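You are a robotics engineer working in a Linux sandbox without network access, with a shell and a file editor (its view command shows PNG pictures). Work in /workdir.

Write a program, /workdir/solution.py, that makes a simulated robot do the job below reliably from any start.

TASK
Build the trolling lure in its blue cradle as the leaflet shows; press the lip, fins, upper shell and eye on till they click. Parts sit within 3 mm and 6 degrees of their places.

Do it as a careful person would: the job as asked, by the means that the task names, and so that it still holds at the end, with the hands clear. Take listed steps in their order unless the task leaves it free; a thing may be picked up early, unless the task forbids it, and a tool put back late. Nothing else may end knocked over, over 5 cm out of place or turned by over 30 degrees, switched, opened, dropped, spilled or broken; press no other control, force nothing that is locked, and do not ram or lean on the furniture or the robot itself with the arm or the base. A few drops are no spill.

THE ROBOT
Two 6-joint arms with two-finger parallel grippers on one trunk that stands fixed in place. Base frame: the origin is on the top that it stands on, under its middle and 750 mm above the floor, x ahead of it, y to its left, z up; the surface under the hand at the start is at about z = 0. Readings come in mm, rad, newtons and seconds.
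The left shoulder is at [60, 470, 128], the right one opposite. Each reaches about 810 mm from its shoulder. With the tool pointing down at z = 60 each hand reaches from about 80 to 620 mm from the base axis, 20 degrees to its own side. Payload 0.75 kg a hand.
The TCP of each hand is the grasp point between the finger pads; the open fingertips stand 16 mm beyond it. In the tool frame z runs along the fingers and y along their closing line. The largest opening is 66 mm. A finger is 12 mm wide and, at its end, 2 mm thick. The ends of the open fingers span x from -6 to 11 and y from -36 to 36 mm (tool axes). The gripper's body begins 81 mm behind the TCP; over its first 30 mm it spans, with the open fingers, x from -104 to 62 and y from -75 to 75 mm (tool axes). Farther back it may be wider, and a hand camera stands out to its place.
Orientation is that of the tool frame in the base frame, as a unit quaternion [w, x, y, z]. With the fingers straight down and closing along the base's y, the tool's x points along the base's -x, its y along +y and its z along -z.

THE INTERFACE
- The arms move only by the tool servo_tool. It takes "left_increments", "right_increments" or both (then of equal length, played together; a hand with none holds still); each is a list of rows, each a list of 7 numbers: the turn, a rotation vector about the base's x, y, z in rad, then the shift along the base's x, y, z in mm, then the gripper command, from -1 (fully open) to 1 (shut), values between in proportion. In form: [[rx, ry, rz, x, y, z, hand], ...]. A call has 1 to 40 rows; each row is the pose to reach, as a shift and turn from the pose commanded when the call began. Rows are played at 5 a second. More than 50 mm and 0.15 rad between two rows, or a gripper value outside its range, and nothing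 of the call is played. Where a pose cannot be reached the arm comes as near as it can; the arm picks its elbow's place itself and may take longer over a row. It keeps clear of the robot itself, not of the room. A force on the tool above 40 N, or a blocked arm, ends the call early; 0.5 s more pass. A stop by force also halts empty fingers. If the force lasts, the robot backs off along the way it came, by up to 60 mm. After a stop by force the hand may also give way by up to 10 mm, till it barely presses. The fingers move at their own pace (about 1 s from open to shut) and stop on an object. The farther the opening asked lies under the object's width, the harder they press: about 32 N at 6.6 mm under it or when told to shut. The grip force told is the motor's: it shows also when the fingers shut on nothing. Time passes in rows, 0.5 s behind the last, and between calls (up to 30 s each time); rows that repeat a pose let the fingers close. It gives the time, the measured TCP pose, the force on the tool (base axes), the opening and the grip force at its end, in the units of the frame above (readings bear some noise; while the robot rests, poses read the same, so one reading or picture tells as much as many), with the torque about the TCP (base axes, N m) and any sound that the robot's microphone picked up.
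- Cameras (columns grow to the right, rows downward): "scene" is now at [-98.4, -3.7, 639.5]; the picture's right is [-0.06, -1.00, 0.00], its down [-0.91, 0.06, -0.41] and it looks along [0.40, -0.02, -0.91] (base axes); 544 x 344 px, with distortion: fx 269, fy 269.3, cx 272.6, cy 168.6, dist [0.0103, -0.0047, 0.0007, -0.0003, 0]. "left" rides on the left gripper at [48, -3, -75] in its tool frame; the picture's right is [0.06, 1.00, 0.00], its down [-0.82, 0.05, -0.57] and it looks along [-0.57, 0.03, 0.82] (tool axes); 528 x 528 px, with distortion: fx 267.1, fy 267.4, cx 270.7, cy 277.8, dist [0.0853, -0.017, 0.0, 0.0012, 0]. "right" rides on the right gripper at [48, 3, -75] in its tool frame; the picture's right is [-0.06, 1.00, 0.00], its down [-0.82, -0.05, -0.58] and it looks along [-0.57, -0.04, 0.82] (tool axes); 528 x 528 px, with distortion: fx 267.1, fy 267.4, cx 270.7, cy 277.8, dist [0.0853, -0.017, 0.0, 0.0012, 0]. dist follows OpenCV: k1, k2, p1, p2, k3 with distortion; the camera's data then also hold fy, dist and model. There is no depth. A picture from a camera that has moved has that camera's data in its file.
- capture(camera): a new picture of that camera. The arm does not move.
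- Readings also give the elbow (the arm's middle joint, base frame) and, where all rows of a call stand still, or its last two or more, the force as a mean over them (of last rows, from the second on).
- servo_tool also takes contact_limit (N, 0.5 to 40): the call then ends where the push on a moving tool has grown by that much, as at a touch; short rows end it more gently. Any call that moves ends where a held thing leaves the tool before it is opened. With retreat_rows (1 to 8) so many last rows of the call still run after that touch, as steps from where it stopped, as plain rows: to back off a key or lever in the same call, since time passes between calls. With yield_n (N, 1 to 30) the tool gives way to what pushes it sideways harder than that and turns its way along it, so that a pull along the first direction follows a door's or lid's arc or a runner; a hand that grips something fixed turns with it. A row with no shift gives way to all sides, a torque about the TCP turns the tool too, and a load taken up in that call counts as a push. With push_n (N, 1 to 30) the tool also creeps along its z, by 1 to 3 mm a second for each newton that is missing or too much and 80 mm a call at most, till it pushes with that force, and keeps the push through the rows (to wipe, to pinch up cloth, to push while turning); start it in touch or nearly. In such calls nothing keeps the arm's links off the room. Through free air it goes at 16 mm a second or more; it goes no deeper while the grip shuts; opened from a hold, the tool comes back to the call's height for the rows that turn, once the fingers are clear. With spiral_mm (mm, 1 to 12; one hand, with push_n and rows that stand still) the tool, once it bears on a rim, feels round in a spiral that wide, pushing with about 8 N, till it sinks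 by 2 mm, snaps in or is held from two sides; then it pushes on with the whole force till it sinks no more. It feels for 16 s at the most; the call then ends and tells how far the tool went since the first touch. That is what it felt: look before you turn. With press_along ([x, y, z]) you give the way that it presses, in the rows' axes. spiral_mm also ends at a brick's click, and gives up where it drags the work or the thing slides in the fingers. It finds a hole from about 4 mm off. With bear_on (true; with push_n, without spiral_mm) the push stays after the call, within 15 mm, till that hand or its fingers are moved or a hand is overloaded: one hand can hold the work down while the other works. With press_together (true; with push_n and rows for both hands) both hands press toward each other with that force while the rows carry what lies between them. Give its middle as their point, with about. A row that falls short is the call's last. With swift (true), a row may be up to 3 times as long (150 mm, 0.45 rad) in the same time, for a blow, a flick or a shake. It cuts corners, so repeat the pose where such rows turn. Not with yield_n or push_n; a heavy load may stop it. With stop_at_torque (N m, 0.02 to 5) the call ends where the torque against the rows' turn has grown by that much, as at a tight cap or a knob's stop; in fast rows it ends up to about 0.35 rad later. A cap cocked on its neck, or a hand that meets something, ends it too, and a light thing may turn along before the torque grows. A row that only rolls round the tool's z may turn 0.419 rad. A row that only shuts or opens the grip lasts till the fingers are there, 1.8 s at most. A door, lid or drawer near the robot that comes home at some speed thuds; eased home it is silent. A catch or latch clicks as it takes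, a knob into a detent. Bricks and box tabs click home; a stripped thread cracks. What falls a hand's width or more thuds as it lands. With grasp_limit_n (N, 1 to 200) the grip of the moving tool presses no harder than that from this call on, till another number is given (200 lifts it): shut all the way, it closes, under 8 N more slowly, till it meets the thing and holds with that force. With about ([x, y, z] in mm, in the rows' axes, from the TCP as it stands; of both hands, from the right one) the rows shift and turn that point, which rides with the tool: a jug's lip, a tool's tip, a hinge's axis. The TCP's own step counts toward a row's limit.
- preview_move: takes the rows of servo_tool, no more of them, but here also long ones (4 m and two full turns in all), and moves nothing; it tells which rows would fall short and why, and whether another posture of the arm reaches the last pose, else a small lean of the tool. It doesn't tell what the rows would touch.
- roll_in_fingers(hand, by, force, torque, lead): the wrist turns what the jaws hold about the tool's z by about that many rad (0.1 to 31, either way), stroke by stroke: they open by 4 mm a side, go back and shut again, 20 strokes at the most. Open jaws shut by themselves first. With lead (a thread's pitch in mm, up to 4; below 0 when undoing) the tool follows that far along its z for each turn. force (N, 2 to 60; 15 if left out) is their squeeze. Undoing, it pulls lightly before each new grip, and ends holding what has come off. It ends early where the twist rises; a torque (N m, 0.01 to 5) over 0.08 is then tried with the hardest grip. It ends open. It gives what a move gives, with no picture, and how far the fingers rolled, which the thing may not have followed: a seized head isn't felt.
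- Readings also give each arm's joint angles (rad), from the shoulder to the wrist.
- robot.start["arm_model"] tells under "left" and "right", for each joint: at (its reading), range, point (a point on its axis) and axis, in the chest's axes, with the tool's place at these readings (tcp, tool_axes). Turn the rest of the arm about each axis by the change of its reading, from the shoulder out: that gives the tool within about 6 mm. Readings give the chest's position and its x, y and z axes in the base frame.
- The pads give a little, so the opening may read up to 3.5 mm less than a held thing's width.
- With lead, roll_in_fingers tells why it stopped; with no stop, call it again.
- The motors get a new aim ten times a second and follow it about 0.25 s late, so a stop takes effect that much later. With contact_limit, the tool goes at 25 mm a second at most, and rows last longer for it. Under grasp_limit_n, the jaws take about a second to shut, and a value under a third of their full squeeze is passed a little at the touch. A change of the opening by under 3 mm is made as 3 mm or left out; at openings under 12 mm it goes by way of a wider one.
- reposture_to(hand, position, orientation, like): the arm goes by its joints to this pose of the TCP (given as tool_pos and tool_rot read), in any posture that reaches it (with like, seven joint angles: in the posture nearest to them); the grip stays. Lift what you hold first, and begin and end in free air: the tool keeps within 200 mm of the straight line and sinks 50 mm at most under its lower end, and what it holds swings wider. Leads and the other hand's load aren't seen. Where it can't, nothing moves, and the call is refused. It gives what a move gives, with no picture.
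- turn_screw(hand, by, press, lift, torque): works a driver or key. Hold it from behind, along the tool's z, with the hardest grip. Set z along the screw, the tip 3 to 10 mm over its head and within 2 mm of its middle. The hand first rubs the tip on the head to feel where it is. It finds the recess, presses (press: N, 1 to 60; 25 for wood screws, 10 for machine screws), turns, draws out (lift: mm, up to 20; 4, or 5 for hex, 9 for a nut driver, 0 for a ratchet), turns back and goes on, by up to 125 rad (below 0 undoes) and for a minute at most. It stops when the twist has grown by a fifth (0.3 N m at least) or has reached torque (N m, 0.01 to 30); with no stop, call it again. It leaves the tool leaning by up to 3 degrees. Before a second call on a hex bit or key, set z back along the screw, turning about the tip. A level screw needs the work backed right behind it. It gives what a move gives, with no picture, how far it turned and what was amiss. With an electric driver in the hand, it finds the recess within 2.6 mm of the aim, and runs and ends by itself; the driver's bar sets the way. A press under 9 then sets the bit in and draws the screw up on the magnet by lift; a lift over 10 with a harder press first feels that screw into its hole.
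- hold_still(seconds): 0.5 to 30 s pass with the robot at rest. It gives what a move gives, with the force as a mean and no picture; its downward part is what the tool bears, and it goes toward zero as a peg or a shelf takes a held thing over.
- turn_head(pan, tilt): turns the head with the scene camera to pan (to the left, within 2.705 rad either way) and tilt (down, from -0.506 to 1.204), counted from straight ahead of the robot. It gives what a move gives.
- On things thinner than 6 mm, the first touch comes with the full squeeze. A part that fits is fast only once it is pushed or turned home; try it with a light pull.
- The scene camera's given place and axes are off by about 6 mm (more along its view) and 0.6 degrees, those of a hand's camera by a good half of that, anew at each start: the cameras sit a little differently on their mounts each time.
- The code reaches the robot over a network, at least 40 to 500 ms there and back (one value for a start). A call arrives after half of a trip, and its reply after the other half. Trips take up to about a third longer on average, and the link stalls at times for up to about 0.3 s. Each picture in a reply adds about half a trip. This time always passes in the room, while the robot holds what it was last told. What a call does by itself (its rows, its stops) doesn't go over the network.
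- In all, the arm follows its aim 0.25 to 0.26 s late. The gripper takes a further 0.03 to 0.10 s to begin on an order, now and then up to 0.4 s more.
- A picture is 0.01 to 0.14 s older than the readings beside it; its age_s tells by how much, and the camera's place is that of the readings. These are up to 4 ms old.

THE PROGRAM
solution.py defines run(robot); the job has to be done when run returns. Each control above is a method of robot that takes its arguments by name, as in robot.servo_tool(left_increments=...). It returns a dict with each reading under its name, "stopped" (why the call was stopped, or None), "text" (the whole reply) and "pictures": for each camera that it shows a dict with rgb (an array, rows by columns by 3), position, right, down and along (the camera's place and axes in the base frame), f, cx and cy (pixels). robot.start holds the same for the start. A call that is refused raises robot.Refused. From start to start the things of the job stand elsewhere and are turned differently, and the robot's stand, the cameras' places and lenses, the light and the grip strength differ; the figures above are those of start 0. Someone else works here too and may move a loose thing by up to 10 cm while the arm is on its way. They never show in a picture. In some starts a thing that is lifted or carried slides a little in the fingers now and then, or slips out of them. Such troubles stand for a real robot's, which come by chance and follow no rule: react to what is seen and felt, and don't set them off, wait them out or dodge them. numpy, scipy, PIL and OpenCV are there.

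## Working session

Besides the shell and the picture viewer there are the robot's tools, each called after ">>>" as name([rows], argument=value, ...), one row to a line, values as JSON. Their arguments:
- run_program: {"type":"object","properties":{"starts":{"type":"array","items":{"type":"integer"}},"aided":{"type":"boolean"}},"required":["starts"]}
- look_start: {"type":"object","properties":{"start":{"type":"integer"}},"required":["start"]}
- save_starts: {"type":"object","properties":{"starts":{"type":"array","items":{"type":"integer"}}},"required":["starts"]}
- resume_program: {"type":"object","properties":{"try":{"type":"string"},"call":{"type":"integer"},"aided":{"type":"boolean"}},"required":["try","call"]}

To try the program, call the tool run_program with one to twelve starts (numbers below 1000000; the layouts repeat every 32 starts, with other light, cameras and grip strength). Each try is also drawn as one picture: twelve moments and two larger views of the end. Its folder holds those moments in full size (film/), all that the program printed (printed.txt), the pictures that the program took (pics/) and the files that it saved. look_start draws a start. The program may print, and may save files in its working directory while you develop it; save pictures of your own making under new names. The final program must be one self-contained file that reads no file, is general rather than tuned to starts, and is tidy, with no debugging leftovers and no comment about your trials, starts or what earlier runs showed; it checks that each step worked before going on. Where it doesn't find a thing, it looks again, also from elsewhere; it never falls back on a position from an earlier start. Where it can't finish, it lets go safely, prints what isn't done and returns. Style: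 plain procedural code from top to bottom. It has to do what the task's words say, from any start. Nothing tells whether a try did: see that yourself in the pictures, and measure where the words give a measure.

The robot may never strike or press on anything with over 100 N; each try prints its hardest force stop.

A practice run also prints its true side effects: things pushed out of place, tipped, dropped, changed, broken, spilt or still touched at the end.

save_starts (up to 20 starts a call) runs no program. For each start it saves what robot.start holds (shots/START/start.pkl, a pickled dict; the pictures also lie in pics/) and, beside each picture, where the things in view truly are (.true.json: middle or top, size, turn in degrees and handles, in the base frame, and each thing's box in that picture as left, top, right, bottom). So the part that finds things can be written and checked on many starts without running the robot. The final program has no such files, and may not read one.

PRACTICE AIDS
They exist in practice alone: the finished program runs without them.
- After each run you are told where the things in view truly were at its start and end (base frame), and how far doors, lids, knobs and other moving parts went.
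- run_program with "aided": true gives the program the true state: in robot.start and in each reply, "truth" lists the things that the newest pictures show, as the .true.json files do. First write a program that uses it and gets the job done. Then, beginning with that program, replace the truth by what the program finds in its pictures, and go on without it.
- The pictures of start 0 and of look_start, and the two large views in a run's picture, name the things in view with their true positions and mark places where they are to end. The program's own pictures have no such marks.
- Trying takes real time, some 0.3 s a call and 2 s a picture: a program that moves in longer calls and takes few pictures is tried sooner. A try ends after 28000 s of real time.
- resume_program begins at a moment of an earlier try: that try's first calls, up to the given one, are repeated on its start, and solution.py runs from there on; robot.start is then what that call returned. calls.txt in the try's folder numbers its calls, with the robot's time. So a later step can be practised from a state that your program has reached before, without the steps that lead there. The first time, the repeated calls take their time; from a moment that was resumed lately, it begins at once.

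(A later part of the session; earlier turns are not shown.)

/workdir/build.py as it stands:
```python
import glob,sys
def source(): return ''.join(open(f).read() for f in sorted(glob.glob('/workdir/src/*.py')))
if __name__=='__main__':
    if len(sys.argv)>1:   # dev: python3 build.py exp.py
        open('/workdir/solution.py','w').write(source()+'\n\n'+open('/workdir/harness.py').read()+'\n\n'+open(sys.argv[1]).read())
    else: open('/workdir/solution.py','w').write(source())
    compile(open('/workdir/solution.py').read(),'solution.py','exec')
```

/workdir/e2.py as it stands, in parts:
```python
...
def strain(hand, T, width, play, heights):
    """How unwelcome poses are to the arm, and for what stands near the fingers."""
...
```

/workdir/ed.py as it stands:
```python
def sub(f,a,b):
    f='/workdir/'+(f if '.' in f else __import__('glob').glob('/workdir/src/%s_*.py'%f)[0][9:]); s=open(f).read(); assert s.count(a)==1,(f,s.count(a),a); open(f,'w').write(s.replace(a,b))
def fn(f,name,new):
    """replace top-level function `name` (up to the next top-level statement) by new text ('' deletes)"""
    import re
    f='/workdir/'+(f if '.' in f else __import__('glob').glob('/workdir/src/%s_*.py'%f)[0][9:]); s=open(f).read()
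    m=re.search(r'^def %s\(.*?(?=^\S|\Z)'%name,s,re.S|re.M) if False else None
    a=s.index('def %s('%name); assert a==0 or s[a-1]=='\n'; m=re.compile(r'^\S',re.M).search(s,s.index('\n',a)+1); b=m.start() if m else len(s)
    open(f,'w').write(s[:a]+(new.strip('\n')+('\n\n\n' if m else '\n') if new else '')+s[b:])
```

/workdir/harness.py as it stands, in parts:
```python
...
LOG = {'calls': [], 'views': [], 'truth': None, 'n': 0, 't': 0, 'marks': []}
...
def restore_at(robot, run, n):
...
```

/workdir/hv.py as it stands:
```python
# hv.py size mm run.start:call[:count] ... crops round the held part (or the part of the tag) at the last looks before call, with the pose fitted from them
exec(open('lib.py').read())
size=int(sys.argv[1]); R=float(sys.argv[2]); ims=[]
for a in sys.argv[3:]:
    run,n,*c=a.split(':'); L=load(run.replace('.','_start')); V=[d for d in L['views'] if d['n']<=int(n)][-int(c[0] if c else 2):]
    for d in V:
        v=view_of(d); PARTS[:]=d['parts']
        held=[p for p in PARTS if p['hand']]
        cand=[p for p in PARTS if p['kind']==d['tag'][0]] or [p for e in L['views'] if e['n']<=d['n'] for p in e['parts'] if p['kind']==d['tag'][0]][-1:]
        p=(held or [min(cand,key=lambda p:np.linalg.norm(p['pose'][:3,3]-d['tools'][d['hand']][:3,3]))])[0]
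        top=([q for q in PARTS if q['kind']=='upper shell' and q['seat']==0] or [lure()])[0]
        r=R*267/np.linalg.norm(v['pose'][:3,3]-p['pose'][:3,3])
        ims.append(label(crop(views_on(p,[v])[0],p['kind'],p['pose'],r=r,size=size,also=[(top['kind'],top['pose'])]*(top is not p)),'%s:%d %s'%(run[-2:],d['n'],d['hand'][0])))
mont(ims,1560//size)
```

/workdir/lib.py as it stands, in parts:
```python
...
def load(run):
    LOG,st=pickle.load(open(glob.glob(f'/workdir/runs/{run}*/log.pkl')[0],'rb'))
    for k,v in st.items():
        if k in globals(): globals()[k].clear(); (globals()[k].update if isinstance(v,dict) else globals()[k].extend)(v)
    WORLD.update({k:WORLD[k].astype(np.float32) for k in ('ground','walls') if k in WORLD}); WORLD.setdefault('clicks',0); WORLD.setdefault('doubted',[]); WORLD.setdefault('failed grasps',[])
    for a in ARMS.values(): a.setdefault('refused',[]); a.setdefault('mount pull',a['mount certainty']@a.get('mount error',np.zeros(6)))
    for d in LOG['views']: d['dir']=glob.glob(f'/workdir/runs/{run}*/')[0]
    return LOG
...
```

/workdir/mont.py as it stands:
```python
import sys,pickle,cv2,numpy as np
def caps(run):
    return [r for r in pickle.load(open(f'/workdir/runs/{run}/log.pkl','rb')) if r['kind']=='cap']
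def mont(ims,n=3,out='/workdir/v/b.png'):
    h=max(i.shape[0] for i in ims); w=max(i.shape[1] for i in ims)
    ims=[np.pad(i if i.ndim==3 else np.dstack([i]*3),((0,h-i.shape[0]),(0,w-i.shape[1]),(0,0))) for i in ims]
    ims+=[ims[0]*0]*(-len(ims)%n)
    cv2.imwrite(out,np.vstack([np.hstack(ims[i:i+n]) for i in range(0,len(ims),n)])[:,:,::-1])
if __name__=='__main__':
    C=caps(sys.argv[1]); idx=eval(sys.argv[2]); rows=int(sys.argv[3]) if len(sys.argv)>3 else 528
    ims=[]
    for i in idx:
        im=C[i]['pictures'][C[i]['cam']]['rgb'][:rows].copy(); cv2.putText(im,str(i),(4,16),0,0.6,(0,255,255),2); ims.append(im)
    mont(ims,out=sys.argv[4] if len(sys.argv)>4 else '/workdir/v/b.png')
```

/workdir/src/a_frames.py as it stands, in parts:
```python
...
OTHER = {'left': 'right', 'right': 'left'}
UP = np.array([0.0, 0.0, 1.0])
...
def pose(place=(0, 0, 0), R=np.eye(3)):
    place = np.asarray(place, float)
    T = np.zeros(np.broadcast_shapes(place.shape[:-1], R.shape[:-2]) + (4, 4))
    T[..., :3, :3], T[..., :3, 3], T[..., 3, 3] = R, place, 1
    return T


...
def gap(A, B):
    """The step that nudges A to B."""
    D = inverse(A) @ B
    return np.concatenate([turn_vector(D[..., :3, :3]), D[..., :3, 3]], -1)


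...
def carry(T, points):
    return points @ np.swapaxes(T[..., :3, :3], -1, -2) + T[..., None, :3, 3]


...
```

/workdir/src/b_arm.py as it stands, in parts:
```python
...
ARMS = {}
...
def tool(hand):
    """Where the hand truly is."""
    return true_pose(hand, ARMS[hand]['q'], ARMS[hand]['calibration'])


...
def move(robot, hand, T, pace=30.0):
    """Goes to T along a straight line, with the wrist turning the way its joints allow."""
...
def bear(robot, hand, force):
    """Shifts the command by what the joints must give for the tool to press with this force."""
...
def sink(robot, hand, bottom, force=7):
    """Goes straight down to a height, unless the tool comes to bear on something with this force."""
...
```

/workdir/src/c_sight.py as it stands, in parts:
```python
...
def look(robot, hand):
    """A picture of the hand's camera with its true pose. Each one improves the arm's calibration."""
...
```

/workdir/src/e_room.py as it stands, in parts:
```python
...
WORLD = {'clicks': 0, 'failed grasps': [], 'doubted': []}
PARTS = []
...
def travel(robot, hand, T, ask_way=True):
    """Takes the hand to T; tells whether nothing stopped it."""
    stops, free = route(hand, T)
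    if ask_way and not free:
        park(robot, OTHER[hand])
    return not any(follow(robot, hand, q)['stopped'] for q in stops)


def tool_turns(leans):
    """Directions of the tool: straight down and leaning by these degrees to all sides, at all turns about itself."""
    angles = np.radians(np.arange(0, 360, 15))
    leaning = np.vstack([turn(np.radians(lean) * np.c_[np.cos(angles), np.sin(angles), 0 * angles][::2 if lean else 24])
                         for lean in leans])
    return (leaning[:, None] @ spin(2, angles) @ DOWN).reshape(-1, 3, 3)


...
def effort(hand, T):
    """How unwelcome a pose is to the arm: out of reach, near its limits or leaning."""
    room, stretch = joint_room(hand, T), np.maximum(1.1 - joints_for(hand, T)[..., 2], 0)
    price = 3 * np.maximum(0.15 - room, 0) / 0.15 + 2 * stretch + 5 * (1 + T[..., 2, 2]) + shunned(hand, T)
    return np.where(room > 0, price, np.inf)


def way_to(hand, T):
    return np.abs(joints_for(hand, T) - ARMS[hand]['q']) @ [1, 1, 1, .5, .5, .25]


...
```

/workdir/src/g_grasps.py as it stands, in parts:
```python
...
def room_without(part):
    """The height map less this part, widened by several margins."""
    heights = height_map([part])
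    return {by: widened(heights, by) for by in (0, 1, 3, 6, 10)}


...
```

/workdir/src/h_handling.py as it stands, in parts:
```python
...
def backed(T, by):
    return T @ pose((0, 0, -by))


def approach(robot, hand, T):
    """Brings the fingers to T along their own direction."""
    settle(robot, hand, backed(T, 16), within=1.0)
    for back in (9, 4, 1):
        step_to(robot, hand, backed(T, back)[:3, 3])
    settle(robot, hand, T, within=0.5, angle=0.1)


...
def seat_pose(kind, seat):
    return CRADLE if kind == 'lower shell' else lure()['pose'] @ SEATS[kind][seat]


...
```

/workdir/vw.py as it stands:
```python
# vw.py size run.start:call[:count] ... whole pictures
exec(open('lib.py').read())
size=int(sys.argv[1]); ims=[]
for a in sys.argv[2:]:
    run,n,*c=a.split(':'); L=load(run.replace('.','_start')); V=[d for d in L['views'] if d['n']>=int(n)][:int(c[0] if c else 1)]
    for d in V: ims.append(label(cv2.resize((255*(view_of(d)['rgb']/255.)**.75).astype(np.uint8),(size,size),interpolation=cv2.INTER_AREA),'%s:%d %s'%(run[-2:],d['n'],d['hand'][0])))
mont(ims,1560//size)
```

```bash
cd /workdir; python3 sm.py 025 . ; cut -c1-170 runs/025_start45/trace.txt | grep -v -E ' (lure|watch|miss|rested|held) ' | head -70
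```

```text
45 546 lip 0: Rr13. w48.8@567 {down [-0.4 -1.7 2.1] r[ 0.1 -0.3 0.4] [-2.2 -} L1.7 w1.8@606 mmm h5.3 <stoppedinrow3(> f-1.9 p24 s.56 POKE-0.2 p30 s.43 POKE0.3 p30 s.42 {unclicked } L2.5 w1.8@693 mm h-0.1 p24 s.63 POKE0.1 p30 s.44 POKE-1.5 p30 s.18 s.24 S {strayed lip@[-106. 110.4 41.3] s0.78 [-7.1 8.5 0} L1.6 w1.8@804 mmmm h7.2 <stoppedinrow3(> f0.4 p24 s.57 POKE-0.3 p30 s.45 POKE0.2 p30 s.39 {unclicked } T-100,107,42,-10,175
546 ===== lip 0
546 MARK lip0 0
546 plan right lip@[ 10.2 -86.9 11.6] s0.79 True 13.39
557 confirm lip@[ 10.2 -86.9 11.6] s0.79 lip@[ 10.2 -86.6 11.9] s0.76
564 at right [ 0.5 0. -0.1] r[ 0.6 -0.7 0.4] lean 34 13.14
566 shut 48.80
567 lifted 48.80
575 down [-0.4 -1.7 2.1] r[ 0.1 -0.3 0.4] [-2.2 -0.04 5.3 ]
585 plan left lip@[78.7 11.6 25.6] s0.88 False 1.79
593 confirm lip@[78.7 11.6 25.6] s0.88 lip@[78.9 11.4 26.4] s0.79
604 at left [-0. 0.2 -0. ] r[ 0.1 -1.2 -0.2] lean 1 1.64
605 shut 1.80
606 lifted 1.80
626 low [-0.75 -0.33 5.35] [ 0.61 -0.29 11.7 ]
628 felt [-0.07 -0.12 -1.92] [ 0.02 -1.1 1.7 ]
630 press 12 [-83.66 88.34 44.5 ] [-2. -1. 4.]
631 press 15 [-83.64 88.45 44.5 ] [-1. -3. 11.]
632 press 18 [-83.72 88.57 44.41] [ 0. -5. 19.]
633 press 21 [-83.8 88.74 44.23] [-1. -3. 18.]
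634 press 24 [-83.93 89.27 43.61] [ 2. -6. 24.]
640 seat [-0.4 0.4 -0.3] r[-1.3 -1.3 -0.9] 0.56 2
651 poke [-0.15 -0.14 -0.2 ] [ 0.08 0.9 15.3 ]
651 press 12 [-83.7 87.71 50.95] [ 0. 1. 15.]
651 press 15 [-83.7 87.71 50.95] [ 0. 1. 15.]
652 press 18 [-83.79 87.75 50.95] [ 0. 0. 16.]
653 press 21 [-83.59 87.65 50.75] [ 0. -0. 17.]
654 press 24 [-83.73 87.65 50.73] [ 0. 0. 21.]
655 press 27 [-83.73 87.65 50.53] [ 1. -2. 30.]
655 press 30 [-83.73 87.65 50.53] [ 1. -2. 30.]
659 seat [-0.6 0. 0.5] r[-0.6 -0.2 -1. ] 0.43 1
666 poke [-0.04 -0.35 0.29] [ 1.91 -0.56 11.9 ]
666 press 12 [-83.61 87.28 50.97] [ 2. -1. 12.]
667 press 15 [-83.51 87.32 50.88] [ 0. 1. 18.]
667 press 18 [-83.51 87.32 50.88] [ 0. 1. 18.]
668 press 21 [-83.54 87.25 50.92] [-0. -1. 16.]
669 press 24 [-83.54 87.35 50.82] [ 2. -2. 24.]
670 press 27 [-83.54 87.32 50.72] [ 0. 2. 24.]
671 press 30 [-83.54 87.32 50.62] [ 2. -3. 31.]
675 seat [-0.6 -0.1 0.4] r[-0.3 -0.2 -0.6] 0.42 1
675 unclicked
675 plan left lip@[-97. 103.3 43.4] s0.88 False 2.54
681 confirm lip@[-97. 103.3 43.4] s0.88 lip@[-99.5 105.7 42.2] s0.68
691 at left [-0. 0. -0.5] r[ 0.2 -0.9 0.1] lean 15 1.89
692 shut 1.80
693 lifted 1.80
715 low [ 0.19 3.56 -0.14] [-0.76 -1.92 2.5 ]
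717 press 12 [-84.02 88.41 48.07] [-3. 4. 10.]
718 press 15 [-84. 88.33 47.98] [-2. 1. 11.]
719 press 18 [-84.08 88.35 47.84] [-1. 0. 18.]
720 press 21 [-84.07 88.47 47.65] [-2. 2. 17.]
721 press 24 [-84.22 88.78 46.64] [-1. -1. 26.]
727 seat [-0.1 0.3 -0.6] r[-1.1 -1.7 -0.1] 0.63 2
747 poke [ 0.72 -2.23 0.12] [ 0.29 0.71 11.8 ]
747 press 12 [-82.8 85.43 51.18] [ 0. 1. 12.]
748 press 15 [-82.87 85.46 51.12] [-1. 0. 14.]
749 press 18 [-83.01 85.74 51.06] [ 1. -1. 14.]
750 press 21 [-83.21 85.85 50.76] [ 0. -2. 17.]
751 press 24 [-83.11 86.38 50.56] [ 1. -2. 23.]
752 press 27 [-83.08 86.58 50.38] [ 2. -3. 28.]
753 press 30 [-83.08 86.68 50.28] [ 2. -5. 32.]
757 seat [-0.5 0.1 0.2] r[-0.1 -0.8 -0.9] 0.44 1
766 poke [ 0.34 -0.72 -1.52] [ 0.64 -2.19 5.7 ]
767 press 12 [-82.79 87.24 48.69] [ 1. -1. 5.]
768 press 15 [-82.43 87.82 47.98] [ 2. -3. 12.]
769 press 18 [-82.24 88.17 47.28] [ 2. -3. 16.]
770 press 21 [-82.27 88.47 46.96] [ 3. -6. 19.]
771 press 24 [-82.34 88.7 46.67] [ 3. -7. 24.]
772 press 27 [-82.34 88.9 46.57] [ 3. -4. 23.]
773 press 30 [-81.98 88.97 46.26] [ 2. -7. 29.]
777 seat [-0.2 0. 0. ] r[-0.1 -0.2 -0.2] 0.18 1
```

```bash
cd /workdir; python3 sm.py 024 lip ; python3 sm.py 023 lip | cut -c1-330; python3 sm.py 021 lip | cut -c1-330
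```

```text
32 625 lip 0: R2.0 w1.8@643 mmm h5.9 <stoppedinrow3(> f0.7 p15 <snap> p18 T-97,104,44,-90,0
34 576 lip 0: R3.0 w1.8@592 mmmm h1.8 p24 s.63 POKE1.6 p30 s.38 POKE1.0 p30 s.46 {unclicked } L2.6 w1.8@710 mm h1.2 p15 <snap> p18 T-97,104,44,-90,0
35 566 lip 0: R3.6 w1.8@585 mmm h1.2 p15 <snap> p18 T-97,104,44,-90,0
39 572 lip 0: L5.0 w1.8@594 mm h1.9 p24 s.64 POKE0.2 p30 s.68 POKE0.5 p30 s.65 {unclicked } L3.1 w1.8@679 mmm h7.1 <stoppedinrow3(> f0.0 p12 <snap> p15 T-97,104,44,-89,0
41 618 lip 0: L2.4 w1.7@637 mm h1.5 p12 <snap> p15 T-97,104,44,-90,0
43 760 lip 0: R1.7 w1.7@778 mm h0.9 p12 <snap> p15 T-97,104,44,-90,0
45 546 lip 0: Linf Linf Linf Linf Linf Linf Linf Linf Linf Linf Linf Linf
46 613 lip 0: R3.2 w1.7@629 mmm h6.9 <stoppedinrow3(> f0.8 p24 s.66 POKE0.6 p30 s.44 POKE1.1 p30 s.38 {unclicked } L3.1 w1.7@747 mm h7.6 <stoppedinrow3(> f1.0 p15 <snap> p18 T-97,104,44,-90,0
47 600 lip 0: L2.2 w1.9@624 mm h0.9 p15 <snap> p18 T-97,104,44,-89,0
69 562 lip 0: L2.4 w1.8@584 mm h6.8 <stoppedinrow3(> f-0.1 T-97,104,44,-90,0
72 600 lip 0: R1.5 w1.8@616 mmm h0.5 p15 <snap> p18 T-97,104,44,-90,1
32 632 lip 0: R1.9 w1.8@645 mm h3.9 p24 <snap> s.75 T-97,103,44,-90,0
33 622 lip 0: L2.9 w2.0@640 mmm h7.2 <stoppedinrow3(> f0.9 p15 <snap> p18 s.68 T-97,104,44,-90,0
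34 530 lip 0: R3.1 w1.8@550 mm h3.0 p24 s.65 POKE1.3 p30 s.54 POKE1.2 p30 s.61 {unclicked } T-97,104,43,-91,7
35 624 lip 0: R3.6 c.00 S R3.5 w1.8@650 mm h-0.7 p24 s.41 POKE5.9 p30 s.15 POKE6.1 p30 s.11 {unclicked } T-94,99,46,-88,15
36 563 lip 0: R3.1 w1.9@575 mmmmm h6.2 <[1.7,-1.5,0.1]> f6.2 mm h6.3 <[0.2,1.0,0.0]> f5.9 mm h6.4 <[2.2,-1.6,-0.4> f6.5 mmm h6.3 <[-0.6,1.1,-0.3> f6.1 S L1.3 w1.9@722 mmmmm h1.4 p12 <snap> p15 s.38 T-96,105,44,-90,0
37 600 lip 0: L2.3 w1.8@616 mmmm h1.6 p24 {reseat } {reseat } s.00 POKE1.2 p24 <snap> p27 s.65 T-97,104,44,-89,0
38 526 lip 0: R1.9 w2.0@546 mm h7.4 <stoppedinrow3(> f0.2 p15 <snap> p18 s.77 T-97,104,44,-90,0
39 580 lip 0: Linf SSSSS Linf S Linf S Linf S Linf S Linf S Linf S Linf S
40 653 lip 0: R1.5 w2.0@669 mm h0.9 p12 <snap> p15 s.56 T-97,104,44,-91,0
41 1083 lip 0: L3.5 w1.7@1101 mmmm h2.6 p15 <snap> p18 s.58 T-97,103,44,-89,0
43 639 lip 0: R1.7 w1.7@657 mmmm h1.1 p15 <snap> p18 s.65 T-97,104,44,-90,0
45 556 lip 0: Linf S Linf S Linf S Linf S Linf S Linf S Linf S Linf S
33 136 lip 0: SS
34 106 lip 0: SS R1.1 c0.3 w1.8@213 mm h6.6 h6.6 h6.5 mm h7.2 h7.1 mm h7.2 h7.2 mm h7.4 h7.2 p24 <STOPF> p29 s.05 T-98,92,46,-91,17
35 107 lip 0: R1.5 w1.8@127 mmm h7.4 h4.6 h4.4 h4.0 p29 s.11 T-96,88,42,-91,9
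36 102 lip 0: R0.9 c.2 w1.9@116 mmm h7.0 h7.0 h6.9 mm h9.3 h3.6 h0.8 p14 <snap> p24 <STOPFpop> p29 s.71 T-97,104,43,-91,7
37 127 lip 0: L1.1 c0.1 w1.8@141 mm h7.0 h6.6 mmm h7.2 h6.7 mmmm h6.6 h3.4 h1.1 p8 <snap> p24 <STOPF> p29 s.77 T-97,104,44,-90,0
38 116 lip 0: SS
40 223 lip 0: SS
41 103 lip 0: SS
43 160 lip 0: S Linf
46 128 lip 0: R1.2 c88.8 w1.7@145 mmm h8.5 h4.4 h3.6 p24 <STOPF> p29 s.14 T-97,94,42,-90,7
```

```bash
cd /workdir; python3 hv.py 390 40 025.45:624:2 025.45:640:2 025.45:659:2 025.45:727:2; grep -E ' lure ' runs/025_start45/trace.txt | cut -c1-100 | head -30
```

```text
612 lure [-71.8 2.1 44.1] r[0. 0. 0.1] 0.90
617 lure [-71.8 2.1 44.1] r[0. 0. 0.2] 0.83
623 lure [-71.9 2.1 44. ] r[-0. 0. 0.1] 0.88
640 lure [-71.8 1.8 44.1] r[ 0. -0.1 0.1] 0.87
659 lure [-71.8 1.6 44. ] r[-0.2 -0.2 0.1] 0.93
675 lure [-71.8 1.4 43.9] r[-0.2 -0.2 0.1] 0.94
699 lure [-71.9 2.2 44. ] r[ 0. 0. -0.] 0.87
711 lure [-72. 2.2 44.1] r[ 0.1 0.1 -0. ] 0.86
727 lure [-72. 1.6 44. ] r[ 0. -0.1 -0. ] 0.88
757 lure [-71.8 1.5 44.2] r[ 0. -0.1 0. ] 0.95
777 lure [-71.8 2.2 44.2] r[-0. -0.1 0.1] 0.95
810 lure [-71.9 1.9 43.9] r[ 0.1 -0. 0. ] 0.87
822 lure [-71.9 1.9 43.9] r[0. 0. 0.] 0.86
832 lure [-72. 1.9 44. ] r[0. 0.1 0. ] 0.85
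837 lure [-71.9 1.9 43.9] r[0.1 0. 0. ] 0.85
852 lure [-72. 1.6 44.1] r[ 0. -0.1 -0. ] 0.87
875 lure [-71.9 1.5 44. ] r[-0.1 -0.2 0.1] 0.93
898 lure [-71.6 1.4 43.9] r[-0.4 -0.5 0.3] 0.94
```

View /workdir/v/b.png

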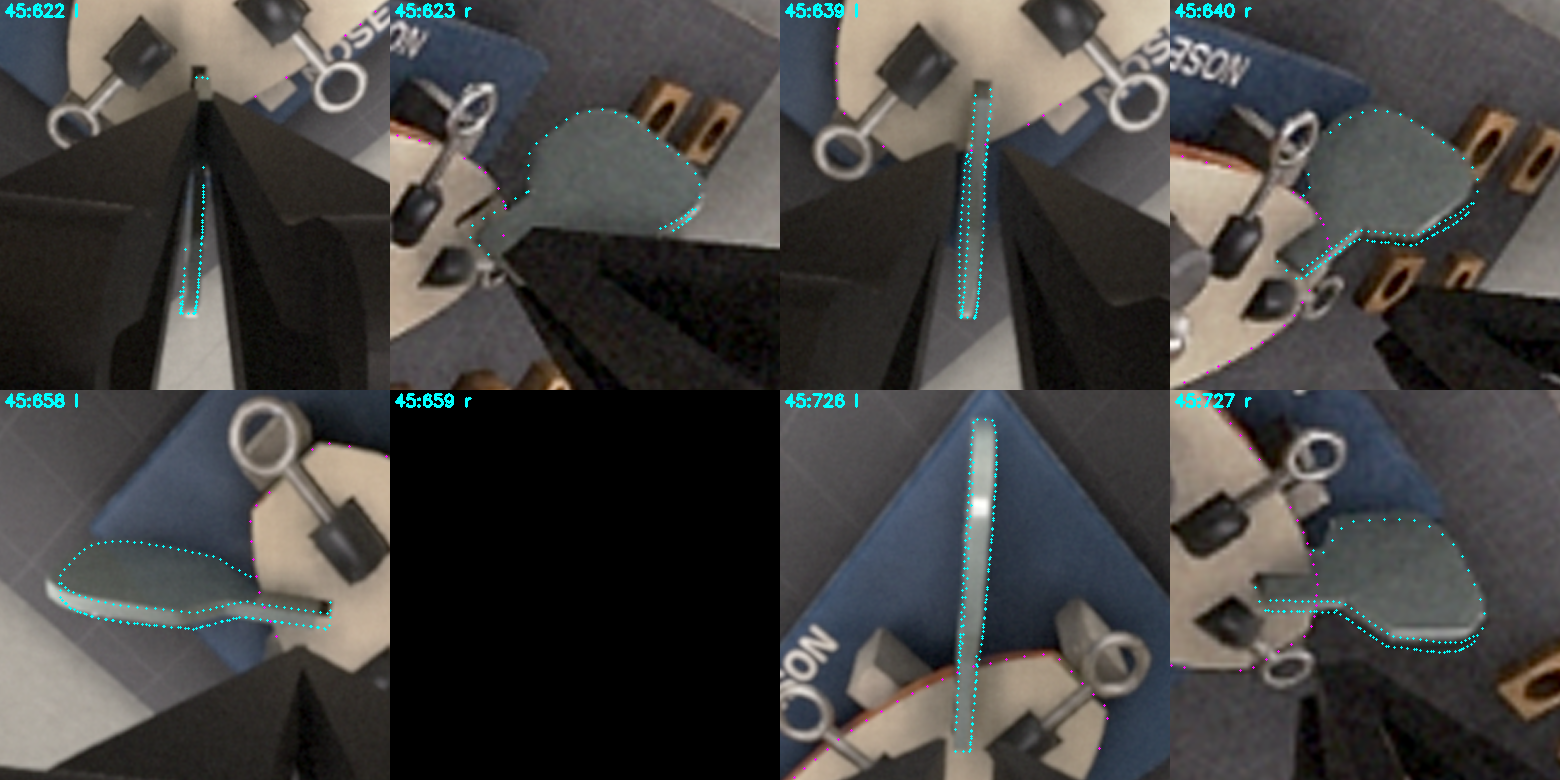

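```bash
cd /workdir; grep -E ' TRUE ' runs/024_start45/trace.txt | cut -c1-130; grep -E ' TRUE ' runs/025_start45/trace.txt | cut -c1-130; python3 - <<'E'
import json,glob
for s in range(16):
    for f in glob.glob('/workdir/shots/%d/pics/*scene.true.json'%s):
        d=json.load(open(f)); d=d if isinstance(d,list) else d.get('things',d)
        print(s,[{k:v for k,v in t.items() if k not in('name','box')} for t in d if 'lip' in t['name']])
E
```

```text
133 TRUE (array([-72., 2., 34.]), -90.0, 0) (array([-72., 2., 34.]), -90.0, 0)
175 TRUE (array([-82., 42., 44.]), 180.0, 0) (array([-72., 2., 34.]), -90.0, 0)
220 TRUE (array([-82., 18., 44.]), 45.0, 0) (array([-72., 2., 34.]), -90.0, 0)
256 TRUE (array([-81., -6., 44.]), 152.0, 0) (array([-72., 2., 34.]), -90.0, 0)
293 TRUE (array([-79., -27., 44.]), 0.0, 0) (array([-72., 3., 34.]), -90.0, 0)
330 TRUE (array([-60., 61., 44.]), 148.0, 2) (array([-72., 3., 34.]), -90.0, 0)
366 TRUE (array([-62., 38., 44.]), -62.0, 37) (array([-72., 3., 34.]), -90.0, 0)
411 TRUE (array([-61., 11., 44.]), -58.0, 20) (array([-72., 3., 34.]), -90.0, 0)
457 TRUE (array([-70., 104., 44.]), 89.0, 0) (array([-72., 2., 34.]), -90.0, 0)
496 TRUE (array([-95., 67., 44.]), 179.0, 0) (array([-72., 2., 34.]), -90.0, 0)
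546 TRUE (array([-88., -50., 44.]), -179.0, 0) (array([-72., 2., 34.]), -90.0, 0)
643 TRUE (array([-91., -79., 44.]), -91.0, 0) (array([-72., 2., 34.]), -90.0, 0)
690 TRUE (array([-44., -25., 44.]), -90.0, 0) (array([-72., 2., 34.]), -90.0, 0)
748 TRUE (array([ -72., -112., 44.]), -89.0, 0) (array([-72., 2., 34.]), -90.0, 0)
801 TRUE (array([-72., 3., 54.]), -90.0, 0) (array([-72., 3., 34.]), -90.0, 0)
845 TRUE (array([-67., 82., 62.]), -76.0, 0) (array([-72., 2., 34.]), -90.0, 0)
898 TRUE (array([-100., 107., 42.]), -10.0, 175) (array([-72., 1., 37.]), -90.0, 2)
0 [{'centre': [205.0, -220.0, 26.0], 'size': [40.0, 34.0, 36.0], 'yaw': 158.0, 'tilt': 4, 'foot_top_z': [6.0, 46.0]}]
1 [{'centre': [208.0, -107.0, 26.0], 'size': [40.0, 34.0, 36.0], 'yaw': 103.0, 'tilt': 4, 'foot_top_z': [6.0, 46.0]}]
2 [{'centre': [246.0, -133.0, 31.0], 'size': [40.0, 34.0, 36.0], 'yaw': -130.0, 'tilt': 0, 'foot_top_z': [13.0, 49.0]}]
3 [{'centre': [346.0, -133.0, 31.0], 'size': [40.0, 34.0, 36.0], 'yaw': -130.0, 'tilt': 0, 'foot_top_z': [13.0, 49.0]}]
4 [{'centre': [246.0, -133.0, 31.0], 'size': [40.0, 34.0, 36.0], 'yaw': -130.0, 'tilt': 0, 'foot_top_z': [13.0, 49.0]}]
5 [{'centre': [246.0, -83.0, 31.0], 'size': [40.0, 34.0, 36.0], 'yaw': -130.0, 'tilt': 0, 'foot_top_z': [13.0, 49.0]}]
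6 [{'centre': [227.0, -227.0, 26.0], 'size': [40.0, 34.0, 36.0], 'yaw': -15.0, 'tilt': 4, 'foot_top_z': [6.0, 46.0]}]
7 [{'centre': [348.0, -160.0, 26.0], 'size': [40.0, 34.0, 36.0], 'yaw': 107.0, 'tilt': 4, 'foot_top_z': [6.0, 46.0]}]
8 [{'centre': [332.0, -220.0, 29.0], 'size': [40.0, 34.0, 36.0], 'yaw': -94.0, 'tilt': 2, 'foot_top_z': [10.0, 47.0]}]
9 [{'centre': [223.0, -120.0, 26.0], 'size': [40.0, 34.0, 36.0], 'yaw': 72.0, 'tilt': 4, 'foot_top_z': [6.0, 46.0]}]
10 [{'centre': [212.0, -227.0, 26.0], 'size': [40.0, 34.0, 36.0], 'yaw': -165.0, 'tilt': 4, 'foot_top_z': [6.0, 46.0]}]
11 [{'centre': [378.0, -250.0, 26.0], 'size': [40.0, 34.0, 36.0], 'yaw': -151.0, 'tilt': 4, 'foot_top_z': [6.0, 46.0]}]
12 [{'centre': [346.0, -183.0, 31.0], 'size': [40.0, 34.0, 36.0], 'yaw': -130.0, 'tilt': 0, 'foot_top_z': [13.0, 49.0]}]
13 [{'centre': [278.0, -87.0, 12.0], 'size': [40.0, 34.0, 36.0], 'yaw': 9.0, 'tilt': 90, 'foot_top_z': [-15.0, 38.0]}]
14 [{'centre': [247.0, -142.0, 26.0], 'size': [40.0, 34.0, 36.0], 'yaw': 141.0, 'tilt': 4, 'foot_top_z': [6.0, 46.0]}]
15 [{'centre': [246.0, -83.0, 31.0], 'size': [40.0, 34.0, 36.0], 'yaw': -130.0, 'tilt': 0, 'foot_top_z': [13.0, 49.0]}]
```

```bash
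cd /workdir; python3 vw.py 500 025.45:897:2 025.45:874:1; tail -32 runs/025_start45/trace.txt | cut -c1-120
```

```text
839 low [0.4 0.75 7.24] [ 1.2 -0.08 11.7 ]
840 reply stopped in row 3 (left hand): it sank and bears again, or is held from two [-0.3, -1.5, -6.9]
841 felt [-0.83 -0.01 0.37] [-0.02 0.9 -0.7 ]
843 press 12 [-85.01 89.07 46.93] [-3. 3. 14.]
843 press 15 [-85.01 89.07 46.93] [-3. 3. 14.]
844 press 18 [-85.03 89.09 46.92] [-3. 4. 12.]
845 press 21 [-84.99 89.08 46.84] [-2. 2. 19.]
846 press 24 [-85. 89.59 46.04] [-2. -0. 22.]
852 lure [-72. 1.6 44.1] r[ 0. -0.1 -0. ] 0.87
852 seat [-0.1 0.2 -0.5] r[-0.5 -1.9 0.1] 0.57 2
867 poke [-0.19 -0.51 -0.34] [ 0.5 -0.09 14.6 ]
867 press 12 [-83.7 87.11 50.81] [ 1. -0. 15.]
867 press 15 [-83.7 87.11 50.81] [ 1. -0. 15.]
868 press 18 [-83.72 87.12 50.79] [ 1. 1. 18.]
869 press 21 [-83.75 87.19 50.77] [ 1. 0. 15.]
870 press 24 [-83.79 87.18 50.61] [ 1. -0. 20.]
871 press 27 [-83.89 87.28 50.41] [ 1. -1. 30.]
871 press 30 [-83.89 87.28 50.41] [ 1. -1. 30.]
875 lure [-71.9 1.5 44. ] r[-0.1 -0.2 0.1] 0.93
875 seat [-0.4 -0. 0.3] r[-1.2 0.3 -1.1] 0.45 1
888 poke [-0.08 0.12 0.16] [ 1.72 -0.87 12.3 ]
888 press 12 [-83.68 87.67 50.97] [ 2. -1. 12.]
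889 press 15 [-83.54 87.64 50.99] [ 1. 1. 15.]
890 press 18 [-83.54 87.57 50.89] [ 2. -1. 16.]
891 press 21 [-83.67 87.57 50.87] [ 0. 2. 17.]
892 press 24 [-83.64 87.53 50.79] [ 1. -3. 25.]
893 press 27 [-83.74 87.94 50.49] [ 2. -2. 24.]
894 press 30 [-83.74 88.38 50.09] [ 1. -0. 26.]
898 lure [-71.6 1.4 43.9] r[-0.4 -0.5 0.3] 0.94
898 seat [-0.3 0.1 0.1] r[-0.9 0.1 -0.9] 0.39 1
898 unclicked
898 TRUE (array([-100., 107., 42.]), -10.0, 175) (array([-72., 1., 37.]), -90.0, 2)
```

View /workdir/v/b.png

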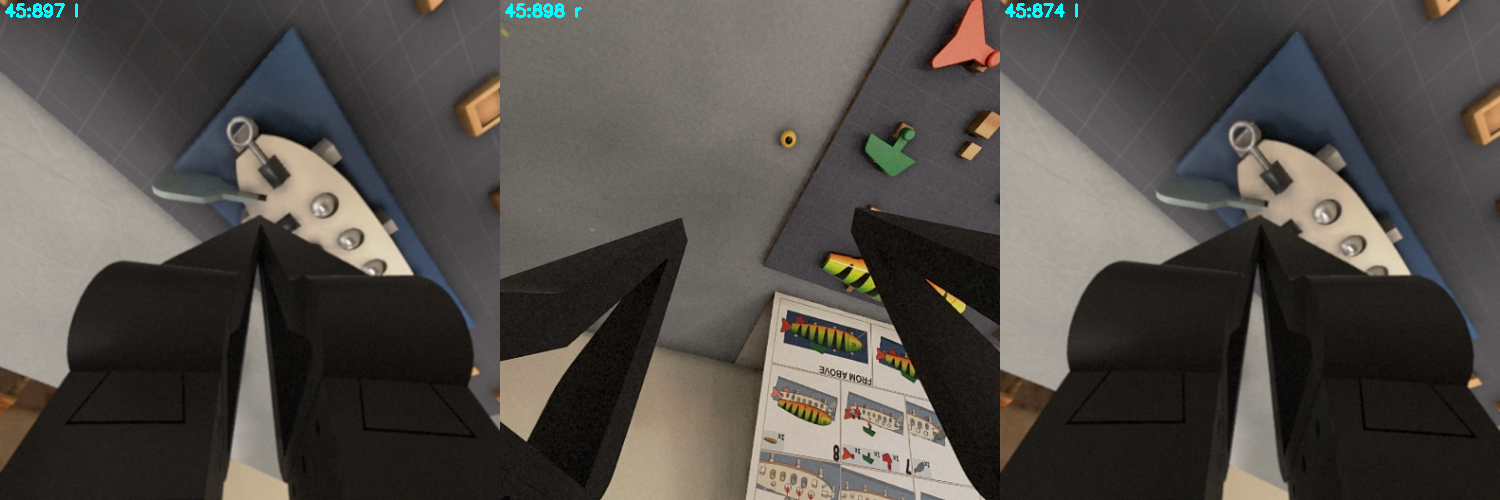

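```bash
cd /workdir; cat > ta.py <<'E'
exec(open('lib.py').read())
for run in ['024_start34','024_start39','024_start46','025_start45','023_start34','024_start32','024_start41','024_start43']:
    L=load(run); off=L.get('offset'); last=None; print(run)
    for d in L['views']:
        if d['tag']==('lip',0) and d['truth']:
            t=[t for t in d['truth'] if t['name']=='diving lip']; s=[t for t in d['truth'] if t['name']=='lower lure shell']
            if t and s:
                c=np.array(t[0]['centre'])-s[0]['centre']
                p=[p for p in d['parts'] if p['kind']=='lip']
                row=(tuple(c),t[0]['yaw'],t[0]['tilt'],bool(p and p[0]['hand']))
                if row!=last and np.hypot(c[0]+25,c[1]-102)<12: print('  ',d['n'],c,t[0]['yaw'],t[0]['tilt'],'held' if row[3] else '', end=';')
                last=row
    print()
E
python3 ta.py
```

```text
024_start34
   598 [-26.  99.  26.] -90.0 0 held;   605 [-25. 103.  23.] -91.0 3 held;   617 [-25. 101.  20.] -90.0 5 held;   627 [-25. 102.  22.] -90.0 5 held;   646 [-25. 103.  10.] -90.0 6 ;   670 [-25. 102.   8.] -89.0 7 ;   689 [-25. 102.   8.] -90.0 7 ;   715 [-25. 102.  30.] -90.0 1 held;   724 [-26. 102.  21.] -90.0 4 held;   737 [-25. 102.  10.] -90.0 0 ;
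024_start39
   599 [-26. 106.  31.] -90.0 3 held;   604 [-26. 103.  22.] -90.0 2 held;   620 [-25. 102.  10.] -89.0 6 ;   643 [-25. 102.   9.] -88.0 7 ;   663 [-25. 102.   8.] -88.0 7 ;   684 [-24. 102.  30.] -90.0 2 held;   694 [-24. 103.  21.] -90.0 4 held;   699 [-25. 103.  22.] -90.0 4 held;   712 [-25. 102.  10.] -89.0 0 ;
024_start46
   636 [-26. 101.  33.] -91.0 4 held;   648 [-25. 102.  24.] -90.0 3 held;   654 [-26. 103.  22.] -91.0 5 held;   674 [-25. 102.   9.] -89.0 7 ;   695 [-25. 103.   9.] -92.0 7 ;   718 [-25. 103.   8.] -92.0 7 ;   752 [-26. 103.  31.] -90.0 6 held;   760 [-25. 102.  21.] -90.0 3 held;   776 [-25. 102.  10.] -90.0 0 ;
025_start45
   611 [-26. 105.  31.] -10.0 176 held;   616 [-25. 102.  21.] -9.0 179 held;   622 [-26. 102.  23.] -9.0 179 held;   639 [-25. 103.   8.] -10.0 174 ;   658 [-27. 103.   8.] -9.0 174 ;   674 [-27. 104.   7.] -9.0 174 ;   698 [-26. 101.  29.] -10.0 180 held;   710 [-25. 103.  21.] -10.0 177 held;   726 [-25. 102.   8.] -10.0 174 ;   756 [-27. 104.   7.] -9.0 174 ;   776 [-34. 109.   7.] -3.0 171 ;   809 [-24. 103.  31.] -10.0 179 held;   810 [-25. 103.  31.] -10.0 179 held;   821 [-26. 103.  21.] -9.0 177 held;   831 [-25. 102.  21.] -9.0 177 held;   836 [-26. 102.  22.] -9.0 177 held;   851 [-25. 102.   8.] -9.0 174 ;   874 [-27. 103.   7.] -9.0 174 ;   897 [-28. 106.   5.] -10.0 175 ;
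023_start34
   555 [-25. 101.  30.] -91.0 5 held;   561 [-25. 103.  21.] -91.0 4 held;   576 [-25. 102.  10.] -90.0 6 ;   599 [-25. 103.   9.] -93.0 7 ;   620 [-25. 103.   8.] -91.0 7 ;
024_start32
   649 [-25. 101.  20.] -91.0 4 held;   660 [-26. 103.  22.] -90.0 1 held;   666 [-26. 102.  21.] -90.0 1 held;   682 [-25. 102.  10.] -90.0 0 ;
024_start41
   642 [-27. 105.  29.] -90.0 0 held;   647 [-25. 102.  20.] -90.0 3 held;   659 [-25. 103.  10.] -90.0 0 ;
024_start43
   783 [-25. 100.  30.] -89.0 4 held;   792 [-25. 102.  21.] -90.0 1 held;   805 [-25. 102.  10.] -90.0 0 ;
```

```bash
cd /workdir; cat > e1.py <<'E'
def tl():
    t=[t for t in LOG['truth'] if t['name']=='diving lip']; s=[t for t in LOG['truth'] if t['name']=='lower lure shell']
    return t and s and (np.array(t[0]['centre'])-s[0]['centre'],t[0]['yaw'],t[0]['tilt'],s[0]['tilt'])
def experiment(robot):
    restore_at(robot, RUN, CALL); LOG['tag']=('lip',0)
    part=[p for p in PARTS if p['kind']=='lip'][0]; part['pose']=seat_pose('lip',0); hand=HAND; c=WORLD['clicks']
    for t in (4,1.0,-1):
        T = pose(carry(part['pose'], np.array([(0,t,7)]))[0] + 3 * UP, tool_turns((0, 10, 20)))
        across = np.abs(T[:, :3, 0] @ part['pose'][:3, 1])
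        T = T[(np.minimum(strain(hand, T, 2, 0, room_without(part)), 50 + effort(hand, T)) + 0.3 * way_to(hand, T) + 6 * across).argmin()]
        ARMS[hand]['grip'] = 1.0
        travel(robot, hand, backed(T, 22)); look(robot,hand); approach(robot, hand, T); look(robot,OTHER[hand]); print('t',t,'before',tl(),T[:3,:3].round(1).tolist())
        sink(robot, hand, T[2, 3] - 5)
        for f in (8,15,24,32):
            bear(robot,hand,-f*UP); bear(robot,hand,-f*UP); look(robot,OTHER[hand]); print(f,gap(part['pose'],tool(hand))[3:].round(1),ARMS[hand]['force'].round(),tl(),WORLD['clicks']-c)
            if WORLD['clicks']>c: break
        bear(robot, hand, 0 * UP); move(robot, hand, backed(T, 24), 6.0)
        if WORLD['clicks']>c: break
E
(echo "RUN,CALL,HAND='025_start45',640,'left'"; cat e1.py) > e2.py; python3 build.py e2.py
```

```text
(no output)
```

>>> resume_program(try="025_start45", call=640, aided=true)

```text
start 45: the program ran to its end; ended at 1301 s after 86 calls; force stops 0; side effects: none; picture: runs/026_start45/film.png
truly, at the start (base frame, mm): lower lure shell middle [368.0, 129.0, 24.0], turned -90.0 degrees; lead ballast weight middle [314.0, 237.0, 21.0], turned -151.0 degrees; lead ballast weight middle [270.0, 250.0, 21.0], turned 74.0 degrees; brass ballast weight middle [272.0, 307.0, 20.0], turned -163.0 degrees; brass ballast weight middle [210.0, 319.0, 10.0], turned 164.0 degrees; rattle ball middle [275.0, 131.0, 16.0], turned -91.0 degrees; rattle ball middle [259.0, 44.0, 16.0], turned -151.0 degrees; hook swivel middle [290.0, 88.0, 23.0], turned -90.0 degrees; hook swivel middle [290.0, 26.0, 23.0], turned -90.0 degrees; hook swivel middle [290.0, -36.0, 23.0], turned -90.0 degrees; diving lip middle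 [278.0, -87.0, 12.0], turned 9.0 degrees; tail fin middle [163.0, -257.0, 24.0], turned -90.0 degrees; back fin middle [238.0, -261.0, 24.0], turned -90.0 degrees; belly fin middle [175.0, -176.0, 14.0], turned -66.0 degrees; upper lure shell middle [368.0, -140.0, 30.0], turned -90.0 degrees; lure eye middle [267.0, -349.0, 7.0], turned -123.0 degrees
truly, at the end (base frame, mm): lower lure shell middle [196.0, 3.0, 34.0], turned -90.0 degrees; rattle ball middle [206.0, 12.0, 44.0], turned -54.0 degrees; rattle ball middle [206.0, 38.0, 44.0], turned -62.0 degrees; rattle ball middle [206.0, 64.0, 44.0], turned 145.0 degrees; hook swivel middle [173.0, 67.0, 44.0], turned 179.0 degrees; hook swivel middle [198.0, 105.0, 44.0], turned 90.0 degrees; hook swivel middle [179.0, -49.0, 44.0], turned -179.0 degrees; diving lip middle [160.0, 109.0, 39.0], turned 4.0 degrees; tail fin middle [163.0, -256.0, 24.0], turned -90.0 degrees; back fin middle [238.0, -261.0, 24.0], turned -90.0 degrees; belly fin middle [175.0, -175.0, 14.0], turned -66.0 degrees; upper lure shell middle [368.0, -140.0, 30.0], turned -90.0 degrees; lure eye middle [267.0, -349.0, 7.0], turned -123.0 degrees; lure cradle middle [196.0, 3.0, 26.0], turned -90.0 degrees; lure work board middle [268.0, 0.0, 15.0], turned -90.0 degrees; paint box middle [349.0, -690.0, 8.0], turned -175.0 degrees
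t 4 before (array([-25., 102.,   9.]), -10.0, 174, 0) [[0.7, 0.7, 0.0], [0.7, -0.7, 0.0], [0.0, 0.0, -1.0]]
8 [0.1 2.8 7.1] [1. 1. 9.] (array([-26., 102.,   9.]), -10.0, 179, 1) 0
15 [0.  2.8 7. ] [-0.  3. 14.] (array([-26., 102.,   9.]), -10.0, 180, 1) 0
24 [0.1 3.1 6.9] [ 1.  0. 22.] (array([-26., 102.,   8.]), -10.0, 179, 1) 0
32 [0.3 3.8 6.1] [ 1.  1. 30.] (array([-26., 103.,   3.]), -10.0, 176, 4) 0
t 1.0 before (array([-27., 105.,   5.]), -10.0, 175, 2) [[0.7, 0.7, 0.0], [0.7, -0.7, 0.0], [0.0, 0.0, -1.0]]
8 [2.2 2.8 2.6] [ 2. -2.  7.] (array([-29., 106.,   5.]), -6.0, 175, 2) 0
15 [2.6 3.5 1.2] [ 3. -1. 13.] (array([-31., 105.,   2.]), -5.0, 175, 4) 0
24 [ 3.3  3.2 -0.6] [ 4. -6. 25.] (array([-31., 106.,   1.]), -5.0, 175, 5) 0
32 [ 3.4  3.3 -0.9] [ 3. -4. 28.] (array([-30., 106.,   0.]), -5.0, 175, 5) 0
t -1 before (array([-34., 106.,   7.]), -1.0, 172, 0) [[0.7, 0.7, 0.0], [0.7, -0.7, 0.0], [0.0, 0.0, -1.0]]
8 [1.  0.4 0.3] [-0.  1.  8.] (array([-35., 107.,   7.]), 0.0, 172, 0) 0
15 [1.  0.5 0.2] [ 1. -1. 16.] (array([-36., 107.,   6.]), 1.0, 172, 0) 0
24 [ 1.1  0.6 -0. ] [ 0. -2. 21.] (array([-36., 107.,   4.]), 2.0, 172, 1) 0
32 [ 1.1  0.7 -0.2] [ 2. -4. 34.] (array([-36., 107.,   3.]), 3.0, 173, 2) 0
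calls 726 pics 18 sim t 1301 real 173 cpu 4
```

```bash
cd /workdir; sed -i 's/for t in (4,1.0,-1)/for t in (4,)/; s/for f in (8,15,24,32)/for f in (5,10,15,20,25)/' e1.py; (echo "RUN,CALL,HAND='024_start34',647,'right'"; cat e1.py) > e2.py; python3 build.py e2.py; grep -A62 '===== lip' runs/024_start34/trace.txt | grep -E ' (low|press|poke|seat|miss|held|felt|reply)' | cut -c1-110 | head -32;  grep -A200 '===== lip' runs/024_start34/trace.txt | grep -B12 -m1 'reply'| cut -c1-110
```

```text
599 held [-0. -0.1 -0.5] r[ 0.5 -0.6 -0.1] 0.70
599 miss [ 0.5 3.4 -6.7] r[ 4. 1.6 -0.2]
606 held [ 0.5 -0. -1.8] r[-0. -2.8 0.1] 0.67
606 miss [-0.2 -0.2 -2.4] r[1.4 2. 0.4]
618 held [ 0.3 0.1 -0. ] r[ 0. 0. -0.1] 0.67
618 miss [-0.3 1.4 1.5] r[-1. 0.4 -0.1]
628 held [-0.2 0. -0.3] r[-0.1 -0.2 -0.1] 0.65
628 miss [-0.1 0.1 -0.2] r[-1.3 0.7 -0.3]
635 low [0.42 1.02 1.84] [ 1. -0.5 9.4]
637 press 12 [-86.12 90.98 45.92] [-0. -2. 9.]
638 press 15 [-86.09 90.88 45.7 ] [ 0. 3. 16.]
639 press 18 [-86.04 90.66 45.72] [-0. 2. 17.]
640 press 21 [-86.04 90.56 45.62] [-0. 3. 20.]
641 press 24 [-85.8 90.45 45.6 ] [-1. 4. 20.]
647 seat [-0.2 0.3 0.1] r[-1.4 -1.3 0.4] 0.63 2
660 poke [0.38 1.89 1.6 ] [-0.5 0.8 8.9]
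661 press 12 [-83.09 89.24 52.47] [-0. -0. 9.]
662 press 15 [-82.53 88.39 51.74] [ 0. 2. 15.]
663 press 18 [-82.53 88.3 51.64] [ 0. 3. 16.]
664 press 21 [-82.96 87.99 51.55] [-0. 2. 20.]
665 press 24 [-83.16 87.6 51.54] [-1. 2. 23.]
666 press 27 [-83.33 87.37 51.46] [ 0. 2. 25.]
667 press 30 [-83.43 87.28 51.36] [ 1. 7. 29.]
671 seat [0. 0.3 0.3] r[-1.7 -1.5 0.6] 0.38 2
679 poke [ 0.14 -0.12 1. ] [-1.1 0.5 8.1]
680 press 12 [-82.83 87.61 51.24] [-1. -1. 13.]
681 press 15 [-82.84 87.64 51.25] [-0. 1. 14.]
682 press 18 [-82.79 87.46 51.27] [ 0. 1. 16.]
683 press 21 [-82.97 86.64 50.95] [ 1. 4. 18.]
684 press 24 [-83.15 86.22 50.87] [ 0. 1. 21.]
685 press 27 [-83.3 86. 51.05] [ 1. 0. 26.]
686 press 30 [-83.64 85.69 50.96] [-0. 6. 32.]
709 shut 1.80
710 lifted 1.80
713 watch right 20741 279 [ 0.21 0.76 -0.61] 0.40
716 lure [-71.9 2.5 44.1] r[ 0.1 -0.9 -0.1] 0.83
716 held [-0.2 -0. 0.6] r[0.6 1.1 0.1] 0.51
716 miss [-0.3 0.9 -9.8] r[1.5 1.4 0.3]
725 lure [-72. 2.5 44.3] r[-0. -0.7 -0.2] 0.84
725 held [ 0.1 -0. -0.3] r[-0.1 0.3 -0.1] 0.55
725 miss [ 0.3 0.1 -0.4] r[-0.8 -0.2 -0.3]
728 low [-0.71 1.45 1.22] [-0.5 -0.9 8. ]
730 press 12 [-83.84 89.01 46.43] [-1. 5. 11.]
731 press 15 [-83.83 88.83 46.23] [-2. 3. 13.]
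732 reply snap
```

>>> resume_program(try="024_start34", call=647, aided=true)

```text
start 34: the program ran to its end; ended at 1073 s after 36 calls; force stops 0; side effects: none; picture: runs/027_start34/film.png
truly, at the start (base frame, mm): lower lure shell middle [318.0, 129.0, 24.0], turned -90.0 degrees; lead ballast weight middle [86.0, 285.0, 21.0], turned -32.0 degrees; lead ballast weight middle [191.0, 165.0, 21.0], turned 180.0 degrees; brass ballast weight middle [149.0, 322.0, 10.0], turned 98.0 degrees; brass ballast weight middle [131.0, 280.0, 20.0], turned -166.0 degrees; rattle ball middle [266.0, 328.0, 6.0], turned -143.0 degrees; rattle ball middle [268.0, 201.0, 16.0], turned -90.0 degrees; rattle ball middle [212.0, 100.0, 16.0], turned 168.0 degrees; hook swivel middle [240.0, 88.0, 23.0], turned -90.0 degrees; hook swivel middle [240.0, 26.0, 23.0], turned -90.0 degrees; hook swivel middle [240.0, -36.0, 23.0], turned -90.0 degrees; diving lip middle [246.0, -133.0, 31.0], turned -130.0 degrees; tail fin middle [53.0, -229.0, 9.0], turned -10.0 degrees; back fin middle [195.0, -262.0, 24.0], turned -173.0 degrees; belly fin middle [170.0, -158.0, 14.0], turned -79.0 degrees; upper lure shell middle [318.0, -140.0, 30.0], turned -90.0 degrees
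truly, at the end (base frame, mm): lower lure shell middle [146.0, 2.0, 35.0], turned -90.0 degrees; lead ballast weight middle [136.0, 17.0, 44.0], turned 90.0 degrees; lead ballast weight middle [136.0, 42.0, 44.0], turned 162.0 degrees; rattle ball middle [156.0, 11.0, 44.0], turned 98.0 degrees; rattle ball middle [156.0, 37.0, 44.0], turned -90.0 degrees; rattle ball middle [156.0, 63.0, 44.0], turned 107.0 degrees; hook swivel middle [123.0, 66.0, 43.0], turned -180.0 degrees; hook swivel middle [149.0, 104.0, 44.0], turned 90.0 degrees; hook swivel middle [129.0, -50.0, 44.0], turned 180.0 degrees; diving lip middle [121.0, 104.0, 43.0], turned -91.0 degrees; tail fin middle [53.0, -229.0, 9.0], turned -10.0 degrees; back fin middle [195.0, -262.0, 24.0], turned -173.0 degrees; belly fin middle [170.0, -158.0, 14.0], turned -79.0 degrees; lure cradle middle [146.0, 3.0, 26.0], turned -90.0 degrees; lure work board middle [218.0, 0.0, 15.0], turned -90.0 degrees; leaflet middle [494.0, 95.0, 133.0], turned -89.0 degrees
t 4 before (array([-25., 102.,  10.]), -90.0, 3, 0) [[-0.7, -0.7, 0.0], [-0.7, 0.7, 0.3], [-0.2, 0.2, -0.9]]
5 [0.7 5.  8.4] [1. 2. 6.] (array([-25., 103.,   9.]), -90.0, 1, 1) 0
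10 [0.7 4.6 8.3] [1. 0. 8.] (array([-25., 103.,  10.]), -90.0, 1, 1) 0
15 [-0.6  3.2  7.6] [ 2.  4. 15.] (array([-25., 102.,  12.]), -89.0, 8, 1) 0
20 [-1.4  2.4  7.4] [ 1.  2. 17.] (array([-25., 101.,  12.]), -90.0, 10, 1) 0
25 [-1.5  2.1  6.9] [ 1.  4. 23.] (array([-25., 101.,  11.]), -90.0, 9, 2) 0
calls 683 pics 7 sim t 1073 real 65 cpu 3
```

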